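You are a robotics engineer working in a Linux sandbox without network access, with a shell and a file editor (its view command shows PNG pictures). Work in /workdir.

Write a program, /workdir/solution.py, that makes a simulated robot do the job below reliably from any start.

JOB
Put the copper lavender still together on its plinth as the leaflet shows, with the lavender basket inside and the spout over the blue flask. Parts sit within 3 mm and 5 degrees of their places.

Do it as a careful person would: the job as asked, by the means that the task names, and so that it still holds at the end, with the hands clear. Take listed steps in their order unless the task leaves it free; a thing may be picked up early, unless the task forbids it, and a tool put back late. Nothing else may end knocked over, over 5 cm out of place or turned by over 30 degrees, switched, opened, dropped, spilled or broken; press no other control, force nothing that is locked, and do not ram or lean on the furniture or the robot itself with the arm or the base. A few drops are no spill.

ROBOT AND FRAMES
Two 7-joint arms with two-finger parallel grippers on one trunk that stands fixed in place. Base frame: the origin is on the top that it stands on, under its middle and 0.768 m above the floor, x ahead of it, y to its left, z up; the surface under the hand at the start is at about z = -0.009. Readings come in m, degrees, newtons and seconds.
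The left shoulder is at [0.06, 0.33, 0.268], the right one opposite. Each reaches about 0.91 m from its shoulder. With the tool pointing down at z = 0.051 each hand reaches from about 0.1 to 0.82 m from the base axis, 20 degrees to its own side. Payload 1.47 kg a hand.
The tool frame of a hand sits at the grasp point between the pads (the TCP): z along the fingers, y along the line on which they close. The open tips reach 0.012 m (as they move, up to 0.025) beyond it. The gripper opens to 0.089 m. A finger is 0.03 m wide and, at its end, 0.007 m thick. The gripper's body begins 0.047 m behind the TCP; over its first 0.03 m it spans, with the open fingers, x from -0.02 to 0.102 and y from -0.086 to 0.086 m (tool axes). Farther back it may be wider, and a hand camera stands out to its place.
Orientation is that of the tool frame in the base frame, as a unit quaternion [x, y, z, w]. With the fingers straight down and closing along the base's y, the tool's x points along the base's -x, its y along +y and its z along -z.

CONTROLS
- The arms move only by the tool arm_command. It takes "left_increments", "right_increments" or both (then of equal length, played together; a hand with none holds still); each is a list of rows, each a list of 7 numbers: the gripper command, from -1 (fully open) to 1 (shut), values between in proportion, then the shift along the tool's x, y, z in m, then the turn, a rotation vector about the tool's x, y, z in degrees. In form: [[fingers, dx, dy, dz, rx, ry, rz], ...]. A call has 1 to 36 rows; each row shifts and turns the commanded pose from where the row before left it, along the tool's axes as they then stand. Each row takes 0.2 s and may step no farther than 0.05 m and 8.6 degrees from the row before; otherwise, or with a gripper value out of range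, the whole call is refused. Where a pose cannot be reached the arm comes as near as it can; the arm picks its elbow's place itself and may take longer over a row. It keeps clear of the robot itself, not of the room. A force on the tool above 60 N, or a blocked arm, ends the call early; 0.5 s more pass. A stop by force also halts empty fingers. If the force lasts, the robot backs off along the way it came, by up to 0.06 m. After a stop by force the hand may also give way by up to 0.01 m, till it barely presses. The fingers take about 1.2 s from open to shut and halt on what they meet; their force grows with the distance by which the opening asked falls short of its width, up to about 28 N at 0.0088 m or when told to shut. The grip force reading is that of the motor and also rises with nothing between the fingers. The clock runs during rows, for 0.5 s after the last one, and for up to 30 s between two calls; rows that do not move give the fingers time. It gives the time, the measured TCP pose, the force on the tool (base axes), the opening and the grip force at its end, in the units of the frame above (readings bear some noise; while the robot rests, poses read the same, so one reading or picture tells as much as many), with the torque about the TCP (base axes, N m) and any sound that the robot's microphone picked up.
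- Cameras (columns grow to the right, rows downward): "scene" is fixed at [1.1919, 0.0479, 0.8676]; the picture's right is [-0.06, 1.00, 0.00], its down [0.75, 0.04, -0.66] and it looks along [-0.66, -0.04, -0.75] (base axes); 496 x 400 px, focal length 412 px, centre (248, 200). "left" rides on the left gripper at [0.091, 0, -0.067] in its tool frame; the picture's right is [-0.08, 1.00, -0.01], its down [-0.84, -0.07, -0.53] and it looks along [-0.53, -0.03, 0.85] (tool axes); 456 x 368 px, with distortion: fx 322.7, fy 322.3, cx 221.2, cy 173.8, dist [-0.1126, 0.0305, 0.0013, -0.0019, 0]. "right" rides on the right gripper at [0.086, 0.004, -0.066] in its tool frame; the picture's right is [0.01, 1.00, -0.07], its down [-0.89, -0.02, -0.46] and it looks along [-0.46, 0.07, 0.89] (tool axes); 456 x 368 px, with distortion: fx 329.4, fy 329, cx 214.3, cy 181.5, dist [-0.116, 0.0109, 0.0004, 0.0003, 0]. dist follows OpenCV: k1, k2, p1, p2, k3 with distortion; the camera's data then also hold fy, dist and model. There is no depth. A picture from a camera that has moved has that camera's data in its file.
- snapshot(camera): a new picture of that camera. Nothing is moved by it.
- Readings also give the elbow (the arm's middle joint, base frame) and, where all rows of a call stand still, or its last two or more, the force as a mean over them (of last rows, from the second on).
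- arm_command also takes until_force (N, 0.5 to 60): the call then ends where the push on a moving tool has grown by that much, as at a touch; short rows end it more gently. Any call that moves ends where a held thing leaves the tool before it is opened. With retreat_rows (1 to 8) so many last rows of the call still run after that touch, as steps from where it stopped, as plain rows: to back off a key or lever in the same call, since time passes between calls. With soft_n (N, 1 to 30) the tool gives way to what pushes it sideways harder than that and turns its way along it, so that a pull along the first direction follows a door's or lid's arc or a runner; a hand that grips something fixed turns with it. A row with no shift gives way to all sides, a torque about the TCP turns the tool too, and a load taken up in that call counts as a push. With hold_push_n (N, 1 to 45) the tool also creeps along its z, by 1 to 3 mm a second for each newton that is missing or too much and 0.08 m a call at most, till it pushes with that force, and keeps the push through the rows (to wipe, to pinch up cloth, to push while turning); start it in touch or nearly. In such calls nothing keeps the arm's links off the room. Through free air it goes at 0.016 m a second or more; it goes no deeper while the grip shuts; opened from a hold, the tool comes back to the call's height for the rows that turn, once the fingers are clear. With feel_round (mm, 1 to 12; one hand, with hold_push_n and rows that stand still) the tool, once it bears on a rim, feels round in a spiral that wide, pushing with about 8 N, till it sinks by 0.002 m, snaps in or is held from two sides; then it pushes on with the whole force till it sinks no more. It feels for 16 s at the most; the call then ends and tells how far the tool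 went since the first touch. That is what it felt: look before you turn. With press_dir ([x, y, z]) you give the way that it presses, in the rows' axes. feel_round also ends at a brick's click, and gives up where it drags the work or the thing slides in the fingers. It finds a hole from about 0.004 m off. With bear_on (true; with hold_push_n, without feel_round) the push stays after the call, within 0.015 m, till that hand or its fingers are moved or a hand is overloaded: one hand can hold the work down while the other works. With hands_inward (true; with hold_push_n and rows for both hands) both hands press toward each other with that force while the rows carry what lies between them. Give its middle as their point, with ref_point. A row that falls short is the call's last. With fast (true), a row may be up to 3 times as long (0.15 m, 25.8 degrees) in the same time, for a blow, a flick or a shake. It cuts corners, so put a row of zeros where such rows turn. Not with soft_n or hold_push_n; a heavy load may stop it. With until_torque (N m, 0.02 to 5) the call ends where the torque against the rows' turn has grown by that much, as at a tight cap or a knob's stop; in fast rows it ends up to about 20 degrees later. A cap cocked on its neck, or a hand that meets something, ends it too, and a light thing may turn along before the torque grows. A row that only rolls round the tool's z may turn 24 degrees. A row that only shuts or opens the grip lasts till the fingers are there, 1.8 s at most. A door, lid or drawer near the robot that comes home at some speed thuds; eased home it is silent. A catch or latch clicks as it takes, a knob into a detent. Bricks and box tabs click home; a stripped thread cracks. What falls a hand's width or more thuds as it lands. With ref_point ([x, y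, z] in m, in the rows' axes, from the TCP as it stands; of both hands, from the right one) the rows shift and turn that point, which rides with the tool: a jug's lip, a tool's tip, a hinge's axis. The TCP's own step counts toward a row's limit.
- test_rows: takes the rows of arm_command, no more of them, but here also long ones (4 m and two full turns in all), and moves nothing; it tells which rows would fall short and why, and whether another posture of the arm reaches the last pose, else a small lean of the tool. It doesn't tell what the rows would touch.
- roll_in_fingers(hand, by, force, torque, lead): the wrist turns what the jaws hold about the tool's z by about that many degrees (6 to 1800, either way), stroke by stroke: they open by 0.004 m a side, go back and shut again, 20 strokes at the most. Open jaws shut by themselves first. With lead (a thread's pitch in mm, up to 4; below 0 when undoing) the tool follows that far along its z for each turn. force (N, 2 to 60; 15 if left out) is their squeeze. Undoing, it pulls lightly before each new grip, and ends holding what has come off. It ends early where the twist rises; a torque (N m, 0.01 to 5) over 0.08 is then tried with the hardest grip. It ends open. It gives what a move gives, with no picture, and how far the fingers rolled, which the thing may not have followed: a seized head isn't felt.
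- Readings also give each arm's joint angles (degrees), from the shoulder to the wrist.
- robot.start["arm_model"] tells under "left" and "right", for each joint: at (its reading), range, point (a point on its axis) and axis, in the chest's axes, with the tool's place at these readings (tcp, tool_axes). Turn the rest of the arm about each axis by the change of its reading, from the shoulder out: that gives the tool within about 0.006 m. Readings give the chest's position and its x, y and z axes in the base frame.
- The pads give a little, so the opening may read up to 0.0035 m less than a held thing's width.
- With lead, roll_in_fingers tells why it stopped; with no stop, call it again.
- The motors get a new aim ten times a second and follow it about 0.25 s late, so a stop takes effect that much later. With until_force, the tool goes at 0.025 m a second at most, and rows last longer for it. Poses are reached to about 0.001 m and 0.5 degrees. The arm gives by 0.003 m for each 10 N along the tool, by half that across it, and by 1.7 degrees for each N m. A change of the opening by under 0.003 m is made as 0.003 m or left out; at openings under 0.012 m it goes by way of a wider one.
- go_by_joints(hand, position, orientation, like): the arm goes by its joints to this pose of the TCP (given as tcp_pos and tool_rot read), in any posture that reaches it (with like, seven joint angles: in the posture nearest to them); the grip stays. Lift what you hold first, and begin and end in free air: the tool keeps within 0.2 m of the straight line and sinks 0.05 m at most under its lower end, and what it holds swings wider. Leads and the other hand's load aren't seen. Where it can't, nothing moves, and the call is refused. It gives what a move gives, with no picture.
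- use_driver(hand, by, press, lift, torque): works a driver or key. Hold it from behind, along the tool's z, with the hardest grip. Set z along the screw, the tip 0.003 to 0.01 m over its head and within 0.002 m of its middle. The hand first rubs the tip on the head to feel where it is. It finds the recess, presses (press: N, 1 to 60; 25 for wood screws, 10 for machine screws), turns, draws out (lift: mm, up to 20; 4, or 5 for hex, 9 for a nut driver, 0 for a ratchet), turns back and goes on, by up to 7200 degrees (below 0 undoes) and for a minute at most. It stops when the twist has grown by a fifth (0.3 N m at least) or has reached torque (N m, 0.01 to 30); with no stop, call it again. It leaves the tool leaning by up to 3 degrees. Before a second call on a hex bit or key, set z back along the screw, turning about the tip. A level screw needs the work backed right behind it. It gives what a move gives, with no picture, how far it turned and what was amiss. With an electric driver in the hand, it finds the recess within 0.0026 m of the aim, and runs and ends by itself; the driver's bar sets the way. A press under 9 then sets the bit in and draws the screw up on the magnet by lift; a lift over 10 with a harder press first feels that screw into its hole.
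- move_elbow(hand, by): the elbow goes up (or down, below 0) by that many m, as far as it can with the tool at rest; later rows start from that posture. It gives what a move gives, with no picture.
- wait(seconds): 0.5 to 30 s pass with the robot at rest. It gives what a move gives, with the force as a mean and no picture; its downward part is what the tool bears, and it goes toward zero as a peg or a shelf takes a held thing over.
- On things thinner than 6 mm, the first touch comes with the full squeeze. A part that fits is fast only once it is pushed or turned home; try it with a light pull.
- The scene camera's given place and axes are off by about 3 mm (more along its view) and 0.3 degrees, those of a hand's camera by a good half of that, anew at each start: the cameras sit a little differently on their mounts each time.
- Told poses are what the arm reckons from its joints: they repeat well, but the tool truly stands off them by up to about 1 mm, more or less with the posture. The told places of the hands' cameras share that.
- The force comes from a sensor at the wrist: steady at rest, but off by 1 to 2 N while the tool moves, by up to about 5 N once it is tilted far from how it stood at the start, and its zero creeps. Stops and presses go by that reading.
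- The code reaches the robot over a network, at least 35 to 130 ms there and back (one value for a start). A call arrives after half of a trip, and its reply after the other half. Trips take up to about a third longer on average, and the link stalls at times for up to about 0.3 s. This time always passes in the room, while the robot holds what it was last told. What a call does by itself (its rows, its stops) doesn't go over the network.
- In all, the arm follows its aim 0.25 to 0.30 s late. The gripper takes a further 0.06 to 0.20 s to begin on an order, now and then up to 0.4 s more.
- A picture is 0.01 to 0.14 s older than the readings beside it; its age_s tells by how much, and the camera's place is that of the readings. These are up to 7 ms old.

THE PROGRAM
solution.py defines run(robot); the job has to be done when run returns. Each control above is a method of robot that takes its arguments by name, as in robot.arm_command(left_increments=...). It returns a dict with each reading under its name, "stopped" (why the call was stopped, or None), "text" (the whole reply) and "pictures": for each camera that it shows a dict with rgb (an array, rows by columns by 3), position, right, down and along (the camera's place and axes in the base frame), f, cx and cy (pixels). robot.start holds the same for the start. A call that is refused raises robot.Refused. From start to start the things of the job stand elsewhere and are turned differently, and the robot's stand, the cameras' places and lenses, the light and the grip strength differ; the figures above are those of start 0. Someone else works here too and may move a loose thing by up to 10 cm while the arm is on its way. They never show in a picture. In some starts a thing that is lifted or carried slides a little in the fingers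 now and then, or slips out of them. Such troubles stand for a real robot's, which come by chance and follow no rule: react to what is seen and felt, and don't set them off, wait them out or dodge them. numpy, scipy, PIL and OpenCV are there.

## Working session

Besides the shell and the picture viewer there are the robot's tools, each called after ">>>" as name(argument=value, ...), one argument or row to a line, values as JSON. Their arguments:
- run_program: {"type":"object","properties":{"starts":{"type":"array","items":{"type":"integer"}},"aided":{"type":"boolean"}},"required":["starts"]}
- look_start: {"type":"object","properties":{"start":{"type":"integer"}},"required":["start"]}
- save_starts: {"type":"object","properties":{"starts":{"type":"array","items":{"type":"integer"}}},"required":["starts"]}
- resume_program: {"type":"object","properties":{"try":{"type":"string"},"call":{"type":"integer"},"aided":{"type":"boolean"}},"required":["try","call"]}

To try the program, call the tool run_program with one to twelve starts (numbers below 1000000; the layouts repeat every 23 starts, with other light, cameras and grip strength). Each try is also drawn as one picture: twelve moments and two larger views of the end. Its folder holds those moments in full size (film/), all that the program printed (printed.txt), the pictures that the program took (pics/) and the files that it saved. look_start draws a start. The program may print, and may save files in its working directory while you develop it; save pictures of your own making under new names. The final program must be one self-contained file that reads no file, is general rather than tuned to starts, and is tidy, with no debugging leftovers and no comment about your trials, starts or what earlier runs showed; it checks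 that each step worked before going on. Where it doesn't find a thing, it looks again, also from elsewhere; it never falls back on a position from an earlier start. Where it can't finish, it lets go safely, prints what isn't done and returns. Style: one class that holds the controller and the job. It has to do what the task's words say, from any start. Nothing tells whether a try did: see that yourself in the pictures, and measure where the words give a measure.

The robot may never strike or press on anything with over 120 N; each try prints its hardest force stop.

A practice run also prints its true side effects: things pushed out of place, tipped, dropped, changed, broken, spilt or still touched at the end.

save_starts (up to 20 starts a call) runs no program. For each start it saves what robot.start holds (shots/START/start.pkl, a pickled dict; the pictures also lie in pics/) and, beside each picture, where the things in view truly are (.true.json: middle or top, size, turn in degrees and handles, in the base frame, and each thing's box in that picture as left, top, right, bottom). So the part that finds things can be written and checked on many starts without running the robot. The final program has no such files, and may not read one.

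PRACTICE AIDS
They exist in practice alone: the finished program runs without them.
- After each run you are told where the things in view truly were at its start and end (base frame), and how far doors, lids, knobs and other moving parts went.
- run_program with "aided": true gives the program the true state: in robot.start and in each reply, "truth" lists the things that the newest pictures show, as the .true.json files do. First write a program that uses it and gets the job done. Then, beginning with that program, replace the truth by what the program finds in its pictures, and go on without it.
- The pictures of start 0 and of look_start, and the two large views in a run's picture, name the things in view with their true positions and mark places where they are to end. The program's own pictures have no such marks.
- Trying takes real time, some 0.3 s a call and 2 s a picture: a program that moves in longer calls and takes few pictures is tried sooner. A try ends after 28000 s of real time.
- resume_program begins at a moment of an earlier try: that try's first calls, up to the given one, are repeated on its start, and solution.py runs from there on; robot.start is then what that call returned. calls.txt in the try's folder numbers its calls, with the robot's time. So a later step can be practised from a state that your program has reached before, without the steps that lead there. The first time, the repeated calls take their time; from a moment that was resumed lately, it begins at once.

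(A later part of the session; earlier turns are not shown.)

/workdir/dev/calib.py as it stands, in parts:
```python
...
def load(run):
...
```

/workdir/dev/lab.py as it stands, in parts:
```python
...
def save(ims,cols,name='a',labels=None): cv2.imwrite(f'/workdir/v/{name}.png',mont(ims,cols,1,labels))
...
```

>>> run_program(
  starts=[1000,1001,1002,1003,1004,1005,1006,1007,1008,1009,1010,1011],
)

```text
start 1000: the program ran to its end; ended at 806 s after 441 calls; force stops 0; side effects: none; picture: runs/022_start1000/film.png
truly, at the start (base frame, m): spirit burner middle [0.614, 0.005, 0.026], turned 159.0 degrees; iron fire ring middle [0.404, -0.393, 0.035], turned -78.0 degrees; copper boiler middle [0.409, 0.159, 0.047], turned 19.0 degrees; copper column middle [0.494, -0.517, 0.04], turned 158.0 degrees; lavender basket middle [0.633, 0.233, 0.041], turned 18.0 degrees; onion dome middle [0.549, -0.417, 0.047], turned -93.0 degrees; blue essence flask middle [0.705, -0.257, 0.015], turned -93.0 degrees; cooling pot middle [0.386, -0.484, 0.044], turned 1.0 degrees; cooling coil middle [0.58, 0.125, 0.065], turned -10.0 degrees; swan neck pipe middle [0.598, -0.123, 0.063], turned 86.0 degrees; leaflet middle [0.235, 0.168, 0.13], turned 86.0 degrees; still plinth middle [0.448, -0.141, 0.053], turned 86.0 degrees; still parts board middle [0.494, -0.144, 0.036], turned 86.0 degrees
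truly, at the end (base frame, m): iron fire ring middle [0.443, -0.23, 0.052], turned -96.0 degrees; copper boiler middle [0.442, -0.23, 0.106], turned -30.0 degrees; copper column middle [0.443, -0.23, 0.164], turned -166.0 degrees; onion dome middle [0.443, -0.23, 0.222], turned -66.0 degrees; blue essence flask middle [0.456, -0.025, 0.049], turned 50.0 degrees; cooling pot middle [0.451, -0.079, 0.127], turned 87.0 degrees; cooling coil middle [0.451, -0.1, 0.152], turned 84.0 degrees; swan neck pipe middle [0.446, -0.165, 0.243], turned 87.0 degrees; rusk packet middle [0.218, -0.658, 0.09], turned 118.0 degrees
truly, parts that move: brown carton back bottom flap turns from 90 (shut) to 0 (open) degrees: 0 at the start, 0 to 0 on the way, 0 at the end; brown carton front bottom flap turns from 90 (shut) to 0 (open) degrees: 0 at the start, 0 to 0 on the way, 0 at the end; brown carton right bottom flap turns from 90 (shut) to 0 (open) degrees: -0 at the start, -0 to -0 on the way, -0 at the end
Trying again: the fingers did not close on the basket as they should.

start 1001: the program ran to its end; ended at 764 s after 421 calls; force stops 0; side effects: none; picture: runs/022_start1001/film.png
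truly, at the start (base frame, m): spirit burner middle [0.651, 0.189, 0.022], turned 142.0 degrees; iron fire ring middle [0.418, -0.263, 0.031], turned -51.0 degrees; copper boiler middle [0.398, 0.309, 0.043], turned -130.0 degrees; copper column middle [0.693, -0.294, 0.037], turned 2.0 degrees; lavender basket middle [0.678, 0.348, 0.037], turned -101.0 degrees; onion dome middle [0.665, -0.396, 0.043], turned -11.0 degrees; blue essence flask middle [0.69, -0.205, 0.029], turned 70.0 degrees; cooling pot middle [0.522, -0.441, 0.04], turned -20.0 degrees; cooling coil middle [0.463, 0.215, 0.061], turned -56.0 degrees; swan neck pipe middle [0.644, 0.004, 0.058], turned 92.0 degrees; still plinth middle [0.492, -0.031, 0.049], turned 92.0 degrees; still parts board middle [0.54, -0.029, 0.032], turned 92.0 degrees; leaflet middle [0.239, 0.242, 0.127], turned 91.0 degrees
truly, at the end (base frame, m): iron fire ring middle [0.496, -0.121, 0.048], turned -64.0 degrees; copper boiler middle [0.497, -0.121, 0.101], turned -166.0 degrees; copper column middle [0.496, -0.122, 0.158], turned 87.0 degrees; onion dome middle [0.497, -0.123, 0.215], turned 51.0 degrees; blue essence flask middle [0.488, 0.089, 0.045], turned 84.0 degrees; cooling pot middle [0.49, 0.033, 0.122], turned 92.0 degrees; cooling coil middle [0.491, 0.012, 0.147], turned 92.0 degrees; swan neck pipe middle [0.494, -0.055, 0.237], turned 92.0 degrees; leaflet middle [0.239, 0.242, 0.127], turned 91.0 degrees
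truly, parts that move: brown carton back bottom flap turns from 90 (shut) to 0 (open) degrees: 0 at the start, 0 to 0 on the way, 0 at the end

start 1002: the program ran to its end; ended at 813 s after 434 calls; force stops 0; side effects: none; picture: runs/022_start1002/film.png
truly, at the start (base frame, m): spirit burner middle [0.64, 0.041, 0.029], turned 157.0 degrees; iron fire ring middle [0.19, -0.065, 0.039], turned -90.0 degrees; copper boiler middle [0.704, 0.324, 0.051], turned -159.0 degrees; copper column middle [0.294, -0.348, 0.045], turned 67.0 degrees; lavender basket middle [0.777, 0.156, 0.045], turned 61.0 degrees; onion dome middle [0.376, -0.235, 0.051], turned 128.0 degrees; blue essence flask middle [0.669, -0.018, 0.036], turned 56.0 degrees; cooling pot middle [0.122, -0.23, 0.049], turned 156.0 degrees; cooling coil middle [0.568, 0.27, 0.071], turned -80.0 degrees; swan neck pipe middle [0.558, -0.066, 0.068], turned 44.0 degrees; leaflet middle [0.428, 0.463, 0.132], turned 47.0 degrees; still plinth middle [0.431, 0.026, 0.057], turned 44.0 degrees; still parts board middle [0.464, -0.009, 0.04], turned 44.0 degrees
truly, at the end (base frame, m): iron fire ring middle [0.365, -0.038, 0.057], turned -31.0 degrees; copper boiler middle [0.365, -0.038, 0.113], turned 133.0 degrees; copper column middle [0.365, -0.038, 0.174], turned 158.0 degrees; onion dome middle [0.364, -0.039, 0.235], turned 153.0 degrees; blue essence flask middle [0.518, 0.11, 0.054], turned 65.0 degrees; cooling pot middle [0.477, 0.07, 0.136], turned 43.0 degrees; cooling coil middle [0.461, 0.055, 0.162], turned 43.0 degrees; swan neck pipe middle [0.412, 0.008, 0.258], turned 44.0 degrees; leaflet middle [0.428, 0.463, 0.132], turned 47.0 degrees
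Trying again: the hand met something on its way to the boiler.

start 1003: the program ran to its end; ended at 744 s after 417 calls; force stops 0; side effects: none; picture: runs/022_start1003/film.png
truly, at the start (base frame, m): spirit burner middle [0.713, 0.187, 0.017], turned -10.0 degrees; iron fire ring middle [0.483, -0.404, 0.032], turned -84.0 degrees; copper boiler middle [0.514, 0.188, 0.044], turned -141.0 degrees; copper column middle [0.667, -0.563, 0.038], turned -165.0 degrees; lavender basket middle [0.685, 0.103, 0.038], turned -44.0 degrees; onion dome middle [0.585, -0.407, 0.044], turned 104.0 degrees; blue essence flask middle [0.69, -0.034, 0.03], turned 124.0 degrees; cooling pot middle [0.497, -0.561, 0.041], turned 179.0 degrees; cooling coil middle [0.397, 0.165, 0.063], turned 27.0 degrees; swan neck pipe middle [0.651, -0.124, 0.06], turned 93.0 degrees; tomato jar lid middle [0.253, -0.293, 0.121], turned to -0.0 degrees (shut 0.0, open 115.0); leaflet middle [0.216, 0.067, 0.127], turned 96.0 degrees; still plinth middle [0.503, -0.159, 0.05], turned 93.0 degrees; tomato jar middle [0.253, -0.294, 0.054], turned -155.0 degrees; still parts board middle [0.55, -0.157, 0.033], turned 93.0 degrees
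truly, at the end (base frame, m): iron fire ring middle [0.508, -0.247, 0.049], turned -111.0 degrees; copper boiler middle [0.507, -0.248, 0.104], turned 119.0 degrees; copper column middle [0.507, -0.248, 0.162], turned 169.0 degrees; onion dome middle [0.508, -0.248, 0.221], turned 134.0 degrees; blue essence flask middle [0.497, -0.042, 0.047], turned 158.0 degrees; cooling pot middle [0.5, -0.097, 0.125], turned 93.0 degrees; cooling coil middle [0.501, -0.118, 0.15], turned 91.0 degrees; swan neck pipe middle [0.505, -0.183, 0.242], turned 93.0 degrees; rice packet middle [0.231, -0.554, 0.094], turned 34.0 degrees; tomato jar lid middle [0.253, -0.293, 0.121], turned to -0.0 degrees (shut 0.0, open 115.0); tomato jar clasp middle [0.23, -0.244, 0.117], turned to 0.0 degrees (shut 0.0, open 85.0); pepper mill middle [0.472, -0.7, 0.091], turned -77.0 degrees; tomato jar middle [0.253, -0.294, 0.054], turned -155.0 degrees; leaflet middle [0.216, 0.067, 0.127], turned 96.0 degrees
truly, parts that move: tomato jar lid turns from 0 (shut) to 115 (open) degrees: -0 at the start, -0 to -0 on the way, -0 at the end; tomato jar clasp turns from 0 (shut) to 85 (open) degrees: 0 at the start, 0 to 0 on the way, 0 at the end
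Trying again: the cooling pot does not look to be where it was.

start 1004: the program ran to its end; ended at 847 s after 469 calls; force stops 0; side effects: none; picture: runs/022_start1004/film.png
truly, at the start (base frame, m): spirit burner middle [0.698, 0.041, 0.027], turned -124.0 degrees; iron fire ring middle [0.258, -0.147, 0.036], turned -68.0 degrees; copper boiler middle [0.624, 0.331, 0.049], turned -153.0 degrees; copper column middle [0.288, -0.411, 0.042], turned -179.0 degrees; lavender basket middle [0.823, 0.189, 0.043], turned -1.0 degrees; onion dome middle [0.436, -0.33, 0.049], turned 106.0 degrees; blue essence flask middle [0.504, -0.223, 0.034], turned 122.0 degrees; cooling pot middle [0.195, -0.269, 0.046], turned -76.0 degrees; cooling coil middle [0.64, 0.179, 0.068], turned 104.0 degrees; swan neck pipe middle [0.584, -0.068, 0.065], turned 50.0 degrees; still plinth middle [0.445, 0.011, 0.055], turned 50.0 degrees; still parts board middle [0.483, -0.02, 0.038], turned 50.0 degrees; leaflet middle [0.433, 0.473, 0.13], turned 39.0 degrees
truly, at the end (base frame, m): iron fire ring middle [0.385, -0.06, 0.054], turned -23.0 degrees; copper boiler middle [0.385, -0.059, 0.11], turned 150.0 degrees; copper column middle [0.385, -0.059, 0.171], turned -153.0 degrees; onion dome middle [0.385, -0.06, 0.231], turned 175.0 degrees; blue essence flask middle [0.525, 0.105, 0.052], turned 160.0 degrees; cooling pot middle [0.488, 0.063, 0.132], turned 50.0 degrees; cooling coil middle [0.474, 0.046, 0.158], turned 52.0 degrees; swan neck pipe middle [0.43, -0.007, 0.253], turned 50.0 degrees; leaflet middle [0.433, 0.473, 0.13], turned 39.0 degrees
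truly, parts that move: brown carton back wall turns from 90 (shut) to 0 (open) degrees: 178 at the start, 178 to 178 on the way, 178 at the end; brown carton back bottom flap turns from 90 (shut) to 0 (open) degrees: 0 at the start, 0 to 0 on the way, 0 at the end
Trying again: the burner slipped out of the fingers.
Trying again: the fingers did not close on the dome as they should.

start 1005: the program ran to its end; ended at 1228 s after 675 calls; force stops 0; side effects: none; picture: runs/022_start1005/film.png
truly, at the start (base frame, m): spirit burner middle [0.583, 0.269, 0.023], turned 10.0 degrees; iron fire ring middle [0.154, 0.002, 0.032], turned 59.0 degrees; copper boiler middle [0.566, 0.451, 0.044], turned -179.0 degrees; copper column middle [0.191, -0.279, 0.038], turned 48.0 degrees; lavender basket middle [0.767, 0.321, 0.038], turned -68.0 degrees; onion dome middle [0.341, -0.135, 0.044], turned -113.0 degrees; blue essence flask middle [0.479, -0.065, 0.03], turned -4.0 degrees; cooling pot middle [0.006, -0.148, 0.042], turned -126.0 degrees; cooling coil middle [0.692, 0.255, 0.063], turned -37.0 degrees; swan neck pipe middle [0.516, 0.047, 0.06], turned 48.0 degrees; leaflet middle [0.371, 0.539, 0.127], turned 46.0 degrees; still parts board middle [0.415, 0.098, 0.033], turned 48.0 degrees; still plinth middle [0.379, 0.131, 0.05], turned 48.0 degrees
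truly, at the end (base frame, m): iron fire ring middle [0.316, 0.061, 0.049], turned 142.0 degrees; copper boiler middle [0.316, 0.061, 0.105], turned 113.0 degrees; copper column middle [0.317, 0.061, 0.164], turned 5.0 degrees; onion dome middle [0.317, 0.061, 0.224], turned -106.0 degrees; blue essence flask middle [0.462, 0.223, 0.047], turned 154.0 degrees; cooling pot middle [0.423, 0.179, 0.127], turned 48.0 degrees; cooling coil middle [0.41, 0.163, 0.152], turned 46.0 degrees; swan neck pipe middle [0.364, 0.112, 0.246], turned 48.0 degrees; leaflet middle [0.371, 0.539, 0.127], turned 46.0 degrees
Trying again: the burner slipped out of the fingers.
Trying again: the boiler slipped out of the fingers.
Trying again: the basket slipped out of the fingers.
Trying again: the cooling pot does not look to be where it was.
Trying again: the coil slipped out of the fingers.

start 1006: the program ran to its end; ended at 842 s after 452 calls; force stops 0; side effects: none; picture: runs/022_start1006/film.png
truly, at the start (base frame, m): spirit burner middle [0.671, 0.035, 0.019], turned 126.0 degrees; iron fire ring middle [0.514, -0.399, 0.028], turned 38.0 degrees; copper boiler middle [0.446, 0.309, 0.034], turned 116.0 degrees; copper column middle [0.687, -0.52, 0.034], turned -101.0 degrees; lavender basket middle [0.621, 0.247, 0.034], turned 19.0 degrees; onion dome middle [0.664, -0.348, 0.04], turned -37.0 degrees; blue essence flask middle [0.705, -0.082, 0.026], turned -145.0 degrees; cooling pot middle [0.566, -0.509, 0.037], turned 28.0 degrees; cooling coil middle [0.401, 0.183, 0.059], turned -45.0 degrees; swan neck pipe middle [0.668, -0.098, 0.056], turned 95.0 degrees; still plinth middle [0.523, -0.139, 0.046], turned 95.0 degrees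; still parts board middle [0.569, -0.135, 0.029], turned 95.0 degrees; milk pitcher middle [0.293, -0.359, 0.061], turned -67.0 degrees; leaflet middle [0.249, 0.071, 0.123], turned 95.0 degrees
truly, at the end (base frame, m): iron fire ring middle [0.532, -0.226, 0.045], turned 55.0 degrees; copper boiler middle [0.531, -0.225, 0.099], turned 126.0 degrees; copper column middle [0.531, -0.226, 0.157], turned -80.0 degrees; onion dome middle [0.531, -0.226, 0.215], turned 1.0 degrees; blue essence flask middle [0.512, -0.023, 0.043], turned -50.0 degrees; cooling pot middle [0.518, -0.077, 0.12], turned 96.0 degrees; cooling coil middle [0.52, -0.097, 0.145], turned 93.0 degrees; swan neck pipe middle [0.525, -0.161, 0.236], turned 96.0 degrees; milk pitcher middle [0.293, -0.359, 0.061], turned -67.0 degrees
Trying again: the dome slipped out of the fingers.

start 1007: the program ran to its end; ended at 2153 s after 974 calls; force stops 0; side effects: none; picture: runs/022_start1007/film.png
truly, at the start (base frame, m): spirit burner middle [0.604, -0.027, 0.025], turned 71.0 degrees; iron fire ring middle [0.313, -0.529, 0.03], turned -172.0 degrees; copper boiler middle [0.451, 0.198, 0.045], turned 20.0 degrees; copper column middle [0.628, -0.571, 0.039], turned 66.0 degrees; lavender basket middle [0.666, 0.064, 0.04], turned 11.0 degrees; onion dome middle [0.587, -0.467, 0.045], turned -175.0 degrees; blue essence flask middle [0.633, -0.395, 0.031], turned 91.0 degrees; cooling pot middle [0.44, -0.594, 0.043], turned 144.0 degrees; cooling coil middle [0.456, 0.052, 0.064], turned 30.0 degrees; swan neck pipe middle [0.621, -0.184, 0.061], turned 86.0 degrees; still plinth middle [0.467, -0.202, 0.051], turned 86.0 degrees; leaflet middle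 [0.196, 0.049, 0.13], turned 85.0 degrees; still parts board middle [0.515, -0.205, 0.035], turned 86.0 degrees
truly, at the end (base frame, m): spirit burner middle [0.462, -0.292, 0.041], turned 43.0 degrees; iron fire ring middle [0.462, -0.291, 0.05], turned -37.0 degrees; copper boiler middle [0.461, -0.291, 0.103], turned 6.0 degrees; copper column middle [0.462, -0.292, 0.16], turned -147.0 degrees; lavender basket middle [0.462, -0.291, 0.174], turned -35.0 degrees; onion dome middle [0.462, -0.291, 0.217], turned -153.0 degrees; blue essence flask middle [0.476, -0.084, 0.048], turned -140.0 degrees; cooling pot middle [0.228, -0.479, 0.024], turned -168.0 degrees; cooling coil middle [0.456, 0.052, 0.064], turned 30.0 degrees; swan neck pipe middle [0.621, -0.184, 0.061], turned 86.0 degrees; olive jar clasp middle [0.108, -0.492, 0.12], turned to 0.0 degrees (shut 0.0, open 85.0); olive jar lid middle [0.093, -0.544, 0.124], turned to -0.0 degrees (shut 0.0, open 115.0); pepper mill middle [0.15, -0.692, 0.094], turned 55.0 degrees; olive jar middle [0.093, -0.544, 0.057], turned 164.0 degrees
truly, parts that move: olive jar lid turns from 0 (shut) to 115 (open) degrees: -0 at the start, -0 to -0 on the way, -0 at the end; olive jar clasp turns from 0 (shut) to 85 (open) degrees: 0 at the start, 0 to 0 on the way, 0 at the end
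Trying again: the column slipped out of the fingers.
Trying again: the cooling pot slipped out of the fingers.
Trying again: the cooling pot slipped out of the fingers.
Trying again: the cooling pot slipped out of the fingers.
Trying again: the cooling pot slipped out of the fingers.
Trying again: the cooling pot was not found.
Trying again: the cooling pot was not found.
Trying again: the cooling pot was not found.
Trying again: the cooling pot was not found.
Giving up: too many tries were needed for the cooling pot. Not done: cooling pot, coil, pipe.

start 1008: the program ran to its end; ended at 780 s after 424 calls; force stops 0; side effects: none; picture: runs/022_start1008/film.png
truly, at the start (base frame, m): spirit burner middle [0.536, -0.11, 0.025], turned 129.0 degrees; iron fire ring middle [0.158, -0.038, 0.031], turned -28.0 degrees; copper boiler middle [0.764, 0.376, 0.04], turned 148.0 degrees; copper column middle [0.316, -0.311, 0.04], turned -53.0 degrees; lavender basket middle [0.801, 0.227, 0.041], turned 172.0 degrees; onion dome middle [0.409, -0.228, 0.046], turned -72.0 degrees; blue essence flask middle [0.656, -0.044, 0.02], turned 38.0 degrees; cooling pot middle [0.263, -0.168, 0.044], turned -90.0 degrees; cooling coil middle [0.566, 0.245, 0.066], turned -63.0 degrees; swan neck pipe middle [0.557, -0.019, 0.063], turned 48.0 degrees; leaflet middle [0.473, 0.503, 0.128], turned 52.0 degrees; green bean jar lid middle [0.179, 0.524, 0.152], turned to -0.0 degrees (shut 0.0, open 115.0); still plinth middle [0.427, 0.061, 0.053], turned 48.0 degrees; green bean jar middle [0.179, 0.524, 0.07], turned 77.0 degrees; still parts board middle [0.461, 0.03, 0.036], turned 48.0 degrees
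truly, at the end (base frame, m): iron fire ring middle [0.367, -0.005, 0.052], turned -13.0 degrees; copper boiler middle [0.367, -0.005, 0.108], turned 74.0 degrees; copper column middle [0.367, -0.005, 0.169], turned 3.0 degrees; onion dome middle [0.367, -0.006, 0.23], turned -38.0 degrees; blue essence flask middle [0.506, 0.148, 0.049], turned -44.0 degrees; cooling pot middle [0.469, 0.107, 0.131], turned 48.0 degrees; cooling coil middle [0.455, 0.092, 0.157], turned 49.0 degrees; swan neck pipe middle [0.411, 0.043, 0.252], turned 48.0 degrees; green bean jar lid middle [0.179, 0.524, 0.152], turned to -0.0 degrees (shut 0.0, open 115.0); leaflet middle [0.473, 0.503, 0.128], turned 52.0 degrees; green bean jar middle [0.179, 0.524, 0.07], turned 77.0 degrees
truly, parts that move: green bean jar lid turns from 0 (shut) to 115 (open) degrees: -0 at the start, -0 to -0 on the way, -0 at the end; green bean jar clasp turns from 0 (shut) to 85 (open) degrees: 0 at the start, 0 to 0 on the way, 0 at the end

start 1009: the program ran to its end; ended at 743 s after 406 calls; force stops 0; side effects: none; picture: runs/022_start1009/film.png
truly, at the start (base frame, m): spirit burner middle [0.687, 0.118, 0.023], turned 178.0 degrees; iron fire ring middle [0.4, -0.307, 0.032], turned 3.0 degrees; copper boiler middle [0.537, 0.215, 0.044], turned -117.0 degrees; copper column middle [0.599, -0.517, 0.038], turned 1.0 degrees; lavender basket middle [0.415, 0.24, 0.039], turned 105.0 degrees; onion dome middle [0.624, -0.351, 0.044], turned 136.0 degrees; blue essence flask middle [0.669, -0.422, 0.03], turned -106.0 degrees; cooling pot middle [0.457, -0.54, 0.039], turned 171.0 degrees; cooling coil middle [0.689, 0.309, 0.064], turned 16.0 degrees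; swan neck pipe middle [0.659, -0.068, 0.061], turned 86.0 degrees; tomato jar lid middle [0.232, -0.268, 0.121], turned to -0.0 degrees (shut 0.0, open 115.0); leaflet middle [0.25, 0.245, 0.126], turned 79.0 degrees; still plinth middle [0.5, -0.085, 0.051], turned 86.0 degrees; tomato jar middle [0.232, -0.268, 0.054], turned -30.0 degrees; still parts board middle [0.549, -0.089, 0.034], turned 86.0 degrees
truly, at the end (base frame, m): iron fire ring middle [0.494, -0.179, 0.05], turned -32.0 degrees; copper boiler middle [0.494, -0.178, 0.106], turned -159.0 degrees; copper column middle [0.493, -0.178, 0.165], turned 49.0 degrees; onion dome middle [0.494, -0.178, 0.225], turned 161.0 degrees; blue essence flask middle [0.509, 0.039, 0.047], turned -71.0 degrees; cooling pot middle [0.504, -0.019, 0.128], turned 86.0 degrees; cooling coil middle [0.504, -0.041, 0.153], turned 86.0 degrees; swan neck pipe middle [0.499, -0.11, 0.247], turned 86.0 degrees; rusk packet middle [0.173, -0.601, 0.086], turned 137.0 degrees; tomato jar clasp middle [0.204, -0.315, 0.116], turned to 0.0 degrees (shut 0.0, open 85.0); tomato jar lid middle [0.232, -0.268, 0.121], turned to -0.0 degrees (shut 0.0, open 115.0); leaflet middle [0.25, 0.245, 0.126], turned 79.0 degrees
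truly, parts that move: tomato jar lid turns from 0 (shut) to 115 (open) degrees: -0 at the start, -0 to -0 on the way, -0 at the end; tomato jar clasp turns from 0 (shut) to 85 (open) degrees: 0 at the start, 0 to 0 on the way, 0 at the end

start 1010: the program ran to its end; ended at 746 s after 430 calls; force stops 0; side effects: none; picture: runs/022_start1010/film.png
truly, at the start (base frame, m): spirit burner middle [0.562, 0.098, 0.021], turned -151.0 degrees; iron fire ring middle [0.229, -0.051, 0.03], turned -121.0 degrees; copper boiler middle [0.662, 0.438, 0.042], turned -32.0 degrees; copper column middle [0.276, -0.24, 0.036], turned -3.0 degrees; lavender basket middle [0.709, 0.268, 0.036], turned 94.0 degrees; onion dome middle [0.343, -0.156, 0.042], turned -152.0 degrees; blue essence flask middle [0.513, 0.038, 0.028], turned 60.0 degrees; cooling pot middle [0.09, -0.167, 0.039], turned -125.0 degrees; cooling coil middle [0.596, 0.322, 0.06], turned -71.0 degrees; swan neck pipe middle [0.493, 0.079, 0.057], turned 51.0 degrees; leaflet middle [0.325, 0.534, 0.126], turned 60.0 degrees; still parts board middle [0.396, 0.121, 0.031], turned 51.0 degrees; still plinth middle [0.359, 0.15, 0.048], turned 51.0 degrees; pestle middle [0.126, 0.617, 0.073], turned -123.0 degrees
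truly, at the end (base frame, m): spirit burner middle [0.304, 0.08, 0.038], turned 176.0 degrees; iron fire ring middle [0.304, 0.082, 0.047], turned -106.0 degrees; copper boiler middle [0.304, 0.081, 0.1], turned -55.0 degrees; copper column middle [0.304, 0.08, 0.158], turned -71.0 degrees; onion dome middle [0.305, 0.081, 0.215], turned -92.0 degrees; blue essence flask middle [0.432, 0.241, 0.044], turned 154.0 degrees; cooling pot middle [0.399, 0.198, 0.121], turned 52.0 degrees; cooling coil middle [0.387, 0.181, 0.146], turned 52.0 degrees; swan neck pipe middle [0.345, 0.13, 0.237], turned 51.0 degrees; leaflet middle [0.325, 0.534, 0.126], turned 60.0 degrees; pestle middle [0.126, 0.617, 0.073], turned -123.0 degrees

start 1011: the program ran to its end; ended at 905 s after 536 calls; force stops 0; side effects: none; picture: runs/022_start1011/film.png
truly, at the start (base frame, m): spirit burner middle [0.712, -0.04, 0.021], turned 171.0 degrees; iron fire ring middle [0.338, -0.401, 0.034], turned 135.0 degrees; copper boiler middle [0.466, 0.301, 0.041], turned 21.0 degrees; copper column middle [0.575, -0.574, 0.039], turned 40.0 degrees; lavender basket middle [0.63, 0.058, 0.04], turned 175.0 degrees; onion dome middle [0.624, -0.406, 0.045], turned 95.0 degrees; blue essence flask middle [0.697, -0.247, 0.025], turned 165.0 degrees; cooling pot middle [0.412, -0.552, 0.043], turned 35.0 degrees; cooling coil middle [0.603, 0.247, 0.064], turned 133.0 degrees; swan neck pipe middle [0.627, -0.159, 0.061], turned 84.0 degrees; leaflet middle [0.228, 0.157, 0.129], turned 82.0 degrees; still plinth middle [0.467, -0.171, 0.052], turned 84.0 degrees; still parts board middle [0.516, -0.176, 0.035], turned 84.0 degrees
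truly, at the end (base frame, m): iron fire ring middle [0.456, -0.264, 0.051], turned -113.0 degrees; copper boiler middle [0.458, -0.264, 0.105], turned -173.0 degrees; copper column middle [0.457, -0.264, 0.163], turned 55.0 degrees; onion dome middle [0.457, -0.264, 0.221], turned 154.0 degrees; blue essence flask middle [0.48, -0.048, 0.048], turned -120.0 degrees; cooling pot middle [0.474, -0.104, 0.126], turned 84.0 degrees; cooling coil middle [0.471, -0.126, 0.151], turned 85.0 degrees; swan neck pipe middle [0.464, -0.196, 0.242], turned 84.0 degrees; rice jar middle [0.168, -0.651, 0.088], turned -78.0 degrees
Trying again: the column does not look to be where it was.
Trying again: the column slipped out of the fingers.
```

```bash
cd /workdir && cp solution.py /tmp/solution_022.py && cp solution.py dev/solution_022.py; ls runs/022_start1007; ls runs/022_start1007/pics | wc -l; ls runs/022_start1007/pics | head -4; head -c 600 runs/022_start1007/calls.txt; echo; grep -n "left the tool" runs/022_start1007/calls.txt | cut -c1-200; cat runs/022_start1007/pics/$(ls runs/022_start1007/pics | grep json | sed -n 50p) | head -c 700
```

```text
calls.txt
film
film.png
pics
printed.txt
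solution.py
618
000_left.json
000_left.png
000_right.json
000_right.png
1 1.1 s arm_command
2 4.7 s go_by_joints
3 4.7 s snapshot
4 6.0 s arm_command
5 9.6 s go_by_joints
6 9.7 s snapshot
7 9.7 s snapshot
8 20.8 s arm_command
9 22.2 s arm_command
10 23.2 s arm_command
11 23.3 s snapshot
12 25.9 s arm_command
13 27.7 s arm_command
14 27.8 s snapshot
15 29.7 s arm_command
16 30.7 s arm_command
17 30.8 s snapshot
18 34.2 s arm_command
19 35.2 s arm_command
20 35.2 s snapshot
21 37.0 s arm_command
22 38.1 s arm_command
23 38.1 s snapshot
24 40.2 s arm_command
25 41.2 s arm_command
26 41.3 s snapshot
27 44.4 s arm_command
28 44.4 s snapshot
29 79.0 s arm_command
30 80.
{"position": [0.4728, -0.4317, 0.2455], "right": [-0.9772, -0.1836, -0.1066], "down": [-0.2052, 0.6879, 0.6962], "along": [-0.0545, 0.7022, -0.7099], "f": 291.0, "cx": 214.3, "cy": 182.7, "fy": 290.3, "dist": [-0.1156, 0.0344, 0.0003, 0.0004, 0], "model": "radial", "age_s": 0.039}
```

View /workdir/runs/022_start1007/film.png

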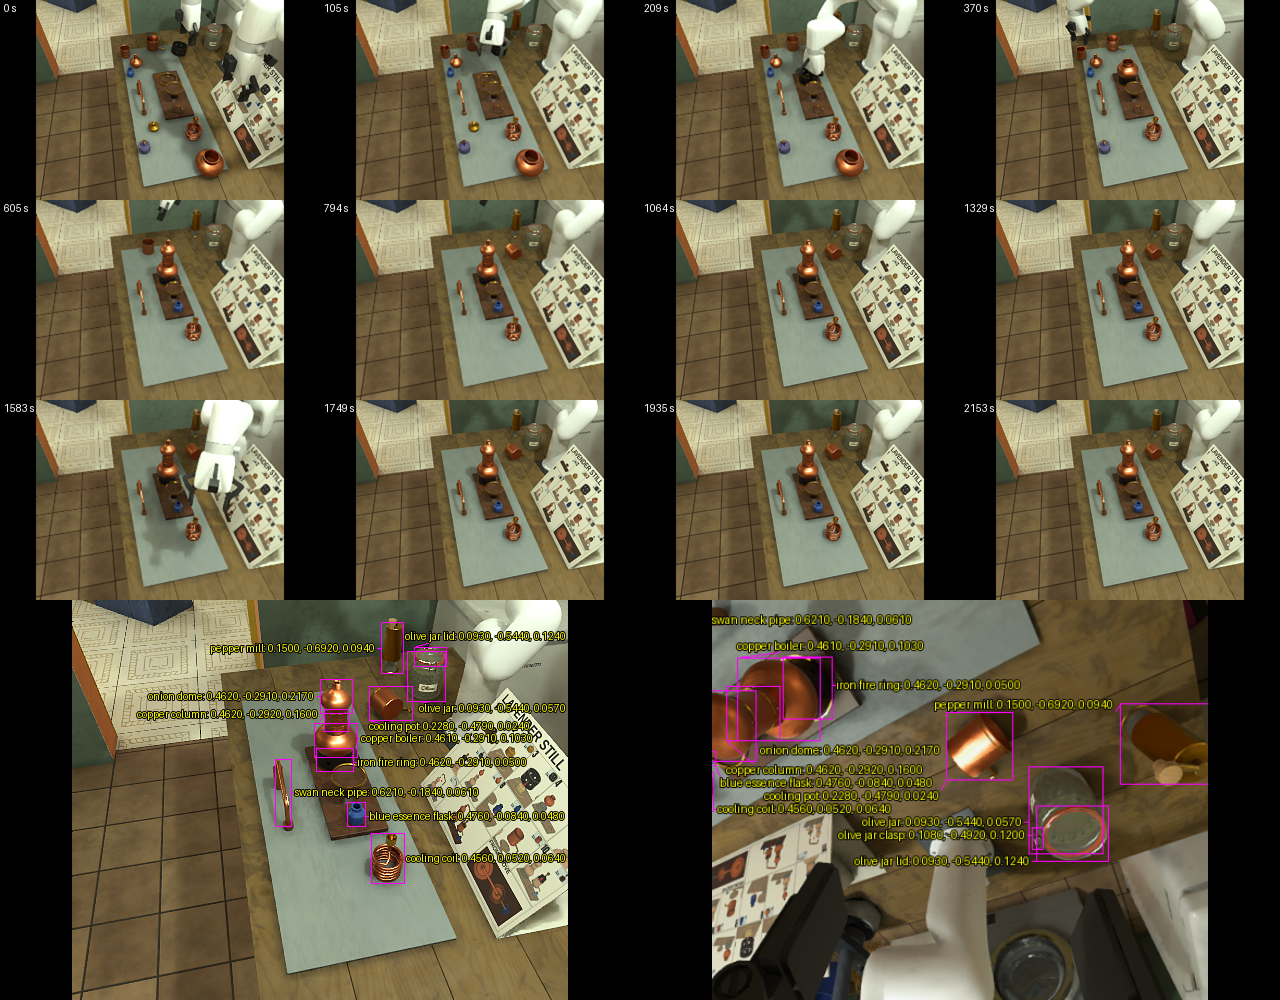

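```bash
cd /workdir/dev && cat > t18.py <<'EOF'
from lab import *
import json,os
D='/workdir/runs/022_start1007/'
calls=[l.split() for l in open(D+'calls.txt')]
snaps=[(int(c[0]),float(c[1])) for c in calls if c[-1]=='snapshot']
files=sorted(f for f in os.listdir(D+'pics') if f.endswith('png') and not f.startswith('000'))
def pic(k):
    p=json.load(open(D+'pics/'+files[k][:-3]+'json')); p['rgb']=cv2.imread(D+'pics/'+files[k])[:,:,::-1].copy(); return p
if __name__=='__main__':
    print(len(snaps),len(files)); sel=[]
    for k,(n,t) in enumerate(snaps):
        if 600<t<1500 and 'scene' in files[k]: print(k,n,t,np.round(pic(k-1)['position'],2),np.round(pic(k+1)['position'],2)); sel+=[k-1,k,k+1]*(pic(k-1)['position'][2]<0.26)
    save([cv2.resize(pic(k)['rgb'][:,:,::-1],(342,276)) for k in sel],3,'a',[f'{k} {snaps[k][1]:.0f}' for k in sel])
EOF
OMP_NUM_THREADS=1 python3 t18.py; cat ../src/42_finding.py | sed -n 40,187p
```

```text
306 306
99 349 618.5 [ 0.54 -0.57  0.2 ] [ 0.54 -0.57  0.16]
110 385 678.0 [ 0.43 -0.65  0.2 ] [ 0.43 -0.65  0.16]
121 421 739.2 [ 0.43 -0.64  0.2 ] [ 0.43 -0.64  0.16]
132 456 795.5 [ 0.47 -0.65  0.2 ] [ 0.46 -0.65  0.16]
145 495 894.8 [ 0.63 -0.09  0.41] [ 0.54 -0.12  0.31]
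157 530 978.6 [ 0.63 -0.09  0.41] [ 0.54 -0.12  0.31]
167 559 1054.1 [ 0.63 -0.09  0.41] [ 0.55 -0.17  0.31]
177 590 1142.4 [ 0.63 -0.09  0.41] [ 0.54 -0.12  0.31]
189 625 1232.2 [ 0.63 -0.09  0.41] [ 0.54 -0.12  0.31]
201 660 1319.4 [ 0.63 -0.09  0.41] [ 0.55 -0.17  0.31]
211 689 1398.5 [ 0.63 -0.09  0.41] [ 0.54 -0.12  0.31]
221 720 1485.3 [ 0.63 -0.09  0.41] [ 0.54 -0.12  0.31]
        for paint in set(paints):
            shares[:, paints == paint] = sample(view.paints[paint], pixels[:, paints == paint])
        return shares.mean(1)

    def likeness(self, name, views, poses, count=90):
        """For each pose, the share of the thing's paints seen within its outline and around it."""
        inner, paints, outer = (column[:count] for column in probes(name))
        models = np.asarray(poses) @ self.size_of(name)
        middles = models[:, :3] @ [0, 0, HEIGHT[name] / 2, 1]
        shares, counts = np.zeros((2, len(models))), np.zeros(len(models))
        for view in views:
            shown = self.unhidden(view, middles, {})
            counts += shown
            for share, points in zip(shares, (inner, outer)) if shown.any() else ():
                places = points @ models[shown, :3, :3].transpose(0, 2, 1) + models[shown, None, :3, 3]
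                share[shown] += self.paint_at(view, places, paints)
        return shares / (counts + 0.3)

    def ground(self, places):
        """The points of table, board or plinth at places given in the station's nominal mm."""
        places = np.array(places, float)
        places[:, 2] = np.select([beyond(PLINTH, places) < 0, beyond(BOARD, places) < 0],
                                 [DECK_Z, 0], BOARD.low[2])
        return moved(self.poses["station"] @ self.size_of("station"), places)

    def likely_spots(self, name, views, near):
        """The spots on or about the board above which the pictures show a thing's colour."""
        if name == "leaflet":
            return self.ground(grid(np.arange(-600, 601, 12), np.arange(150, 500, 12), [0]))
        spots = self.ground(grid(np.arange(-650, 651, 7), np.arange(-320, 450, 7), [0]))
        spots = spots[(spots[:, 0] > -0.03) & (ball_gap(spots + 0.04 * UP, self.trunk) > 0)]
        if near is not None:
            spots = spots[np.linalg.norm((spots - near)[:, :2], axis=1) < 0.16]
        shares, counts = np.zeros((2, len(spots)))
        points = spots[:, None] + grid((-12, 0, 12), (-12, 0, 12), (8, 35)) * MM * (
            (4, 4, 1) if name in ("fire ring", "pipe") else (2, 2, 1) if name == "coil" else 1)
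        for view in views:
            shown = self.unhidden(view, spots + 0.02 * UP, {})
            counts += shown
            if shown.any():
                shares[shown] += self.paint_at(view, points[shown], np.full(18, SHAPES[name][0].paint))
        return spots[np.argsort(-shares / (counts + 0.3))[:5000 if name == "pipe" else 2200]]

    def candidates(self, name, views, spots, upset):
        """The few poses over the spots at which the pictures' colours best fit a thing."""
        taken = [self.middle(other, pose) for other, pose in self.poses.items()
                 if other in PARTS and other not in (name, "pipe")] + self.decoys
        found = []
        for attitude in attitudes(name, upset):
            poses = self.resting(name, frame(axes=self.poses["station"][:3, :3]) @ attitude, spots)
            for count, kept in ((10, 300), (30, 80), (90, 40)):
                within, around = self.likeness(name, views, poses, count)
                merit = within - around * (0.8 if count > 10 else 0.3)
                order = np.argsort(-merit)[:kept]
                poses, merit = poses[order], merit[order]
            found += zip(merit, poses)
        chosen = []
        for _, pose in sorted(found, key=lambda option: -option[0]):
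            middle = self.middle(name, pose)
            close = [other for other in chosen if np.linalg.norm(middle - self.middle(name, other)) < 0.03]
            if (len(close) < 6 and all(angle_between(pose, other) > 25 for other in close)
                    and all(np.linalg.norm((middle - other)[:2]) > 0.03 for other in taken)):
                chosen.append(pose)
            if len(chosen) == (12 if upset else 6):
                break
        return chosen

    def agreement(self, name, views, pose, pieces=None, spread=0.7):
        """How well each visible point of a thing's outline lies on an edge."""
        shares = [np.zeros(1)]
        for view in views:
            lines = self.seen_outline(view, name, {**self.poses, name: pose}, pieces)
            if len(lines[0]):
                shares.append(on_edges(view, *self.drawn(view, name, pose, *lines)[1:], spread))
        return np.concatenate(shares)

    def spun(self, name, views, pose):
        """A round part's pose, turned about its axis until its pointer lies on edges.

        It comes with its lead over every other turn. Pictures along the axis count the most.
        """
        sights = [unit(view.pose[:3, 3] - self.middle(name, pose)) for view in views]
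        weights = np.where(np.reshape(sights, (-1, 3)) @ pose[:3, 2] > 0.86, 1, 0.6)

        def score(yaw):
            return weights @ [np.sum(self.agreement(name, [view], pose @ turn("z", yaw), [POINTERS[name]], 1.2)
                                     - 0.3) for view in views]

        scores = np.array([score(yaw) for yaw in range(0, 360, 4)])
        yaw = max(4 * scores.argmax() + np.arange(-4, 5), key=score)
        return pose @ turn("z", yaw), scores.max() - np.roll(scores, -scores.argmax())[6:-5].max()

    def match(self, name, views, pose, doubt, spin=False, **options):
        """Fits a thing from a guess. Quality runs from 0 to 1; evidence grows with the outline."""
        views = [view for view in views if in_frame(view, project(view, self.middle(name, pose)), -20)]
        pose = self.fit(views, {name: (pose, doubt)}, (6, 4, 2.5, 1.5, 1, 0.7), **options)[name]
        if spin and name in POINTERS:
            pose, _ = self.spun(name, views, pose)
            pose = self.fit(views, {name: (pose, doubt_of(2, 2, 2, 0.5))}, (1, 0.7), **options)[name]
        shares = self.agreement(name, views, pose) * min(1, self.likeness(name, views, [pose])[0, 0] / 0.2)
        fineness = sum(view.focal[0] / np.linalg.norm((view.pose - pose)[:3, 3]) for view in views)
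        return SimpleNamespace(pose=pose, quality=shares.sum() / (len(shares) + 5),
                               evidence=np.sum(shares - POOR_MATCH) / (fineness + 300))

    def possible(self, name, pose):
        """Whether a part can be there: not sunk into the top, nor through another part's wall."""
        if name not in PARTS:
            return True
        points = self.points_of(name, pose)[::3]
        for other in set(PARTS) & set(self.poses) - {name}:
            theirs = self.points_of(other, self.poses[other])[::3]
            if min(share_within(other, moved(inverse(self.poses[other] @ self.size_of(other)), points)),
                   share_within(name, moved(inverse(pose @ self.size_of(name)), theirs))) > 0.06:
                return False
        return np.mean(points[:, 2] < self.ground(self.in_station(points))[:, 2] - 6 * MM) < 0.01

    def unexplained(self, view, name):
        """A copy of a view in which the edges of all other known things are faint."""
        kept = np.ones(view.edges.shape[:2], np.float32)
        others = {other: pose for other, pose in self.poses.items() if other != name}
        for other, pose in others.items():
            _, pixels, normals = self.drawn(view, other, pose, *self.seen_outline(view, other, others))
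            dashes = pixels[:, None] + np.array([-2, 2])[:, None] * normals[:, None, ::-1] * [1, -1]
            cv2.polylines(kept, np.int32(dashes * 8), False, 0.05, 2, shift=3)
        return SimpleNamespace(**{**vars(view), "edges": view.edges * kept[..., None]})

    def search(self, name, views, near=None):
        """The best match for a thing in any attitude: anywhere, or else near a point."""
        views = [self.unexplained(view, name) for view in views]
        spots = self.likely_spots(name, views, near)
        guesses = self.candidates(name, views, spots, True)
        if name in PARTS:
            guesses += self.candidates(name, views, spots, False) + [self.place_of(name)]
        if name == "pipe":
            guesses.append(self.on_station(PIPE_REST))

        def merit(match):
            upright = 1.4 if tilt_of(match.pose) < (8 if name == "pipe" else 35) else 1
            return self.possible(name, match.pose) * max(match.evidence, 1e-5) * match.quality * upright

        best = max((self.match(name, views, pose, doubt_of(6, 3, 12, 12)) for pose in guesses), key=merit)
        if name in PARTS:
            upended = best.pose @ frame(moved(self.size_of(name), UP * HEIGHT[name])) @ turn("x", 180)
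            best = max(best, self.match(name, views, upended, doubt_of(6, 3, 12, 12)), key=merit)
        best = self.match(name, views, best.pose, doubt_of(3, 2, 3, 3), spin=True)
        best.quality *= self.possible(name, best.pose)
        return best
```

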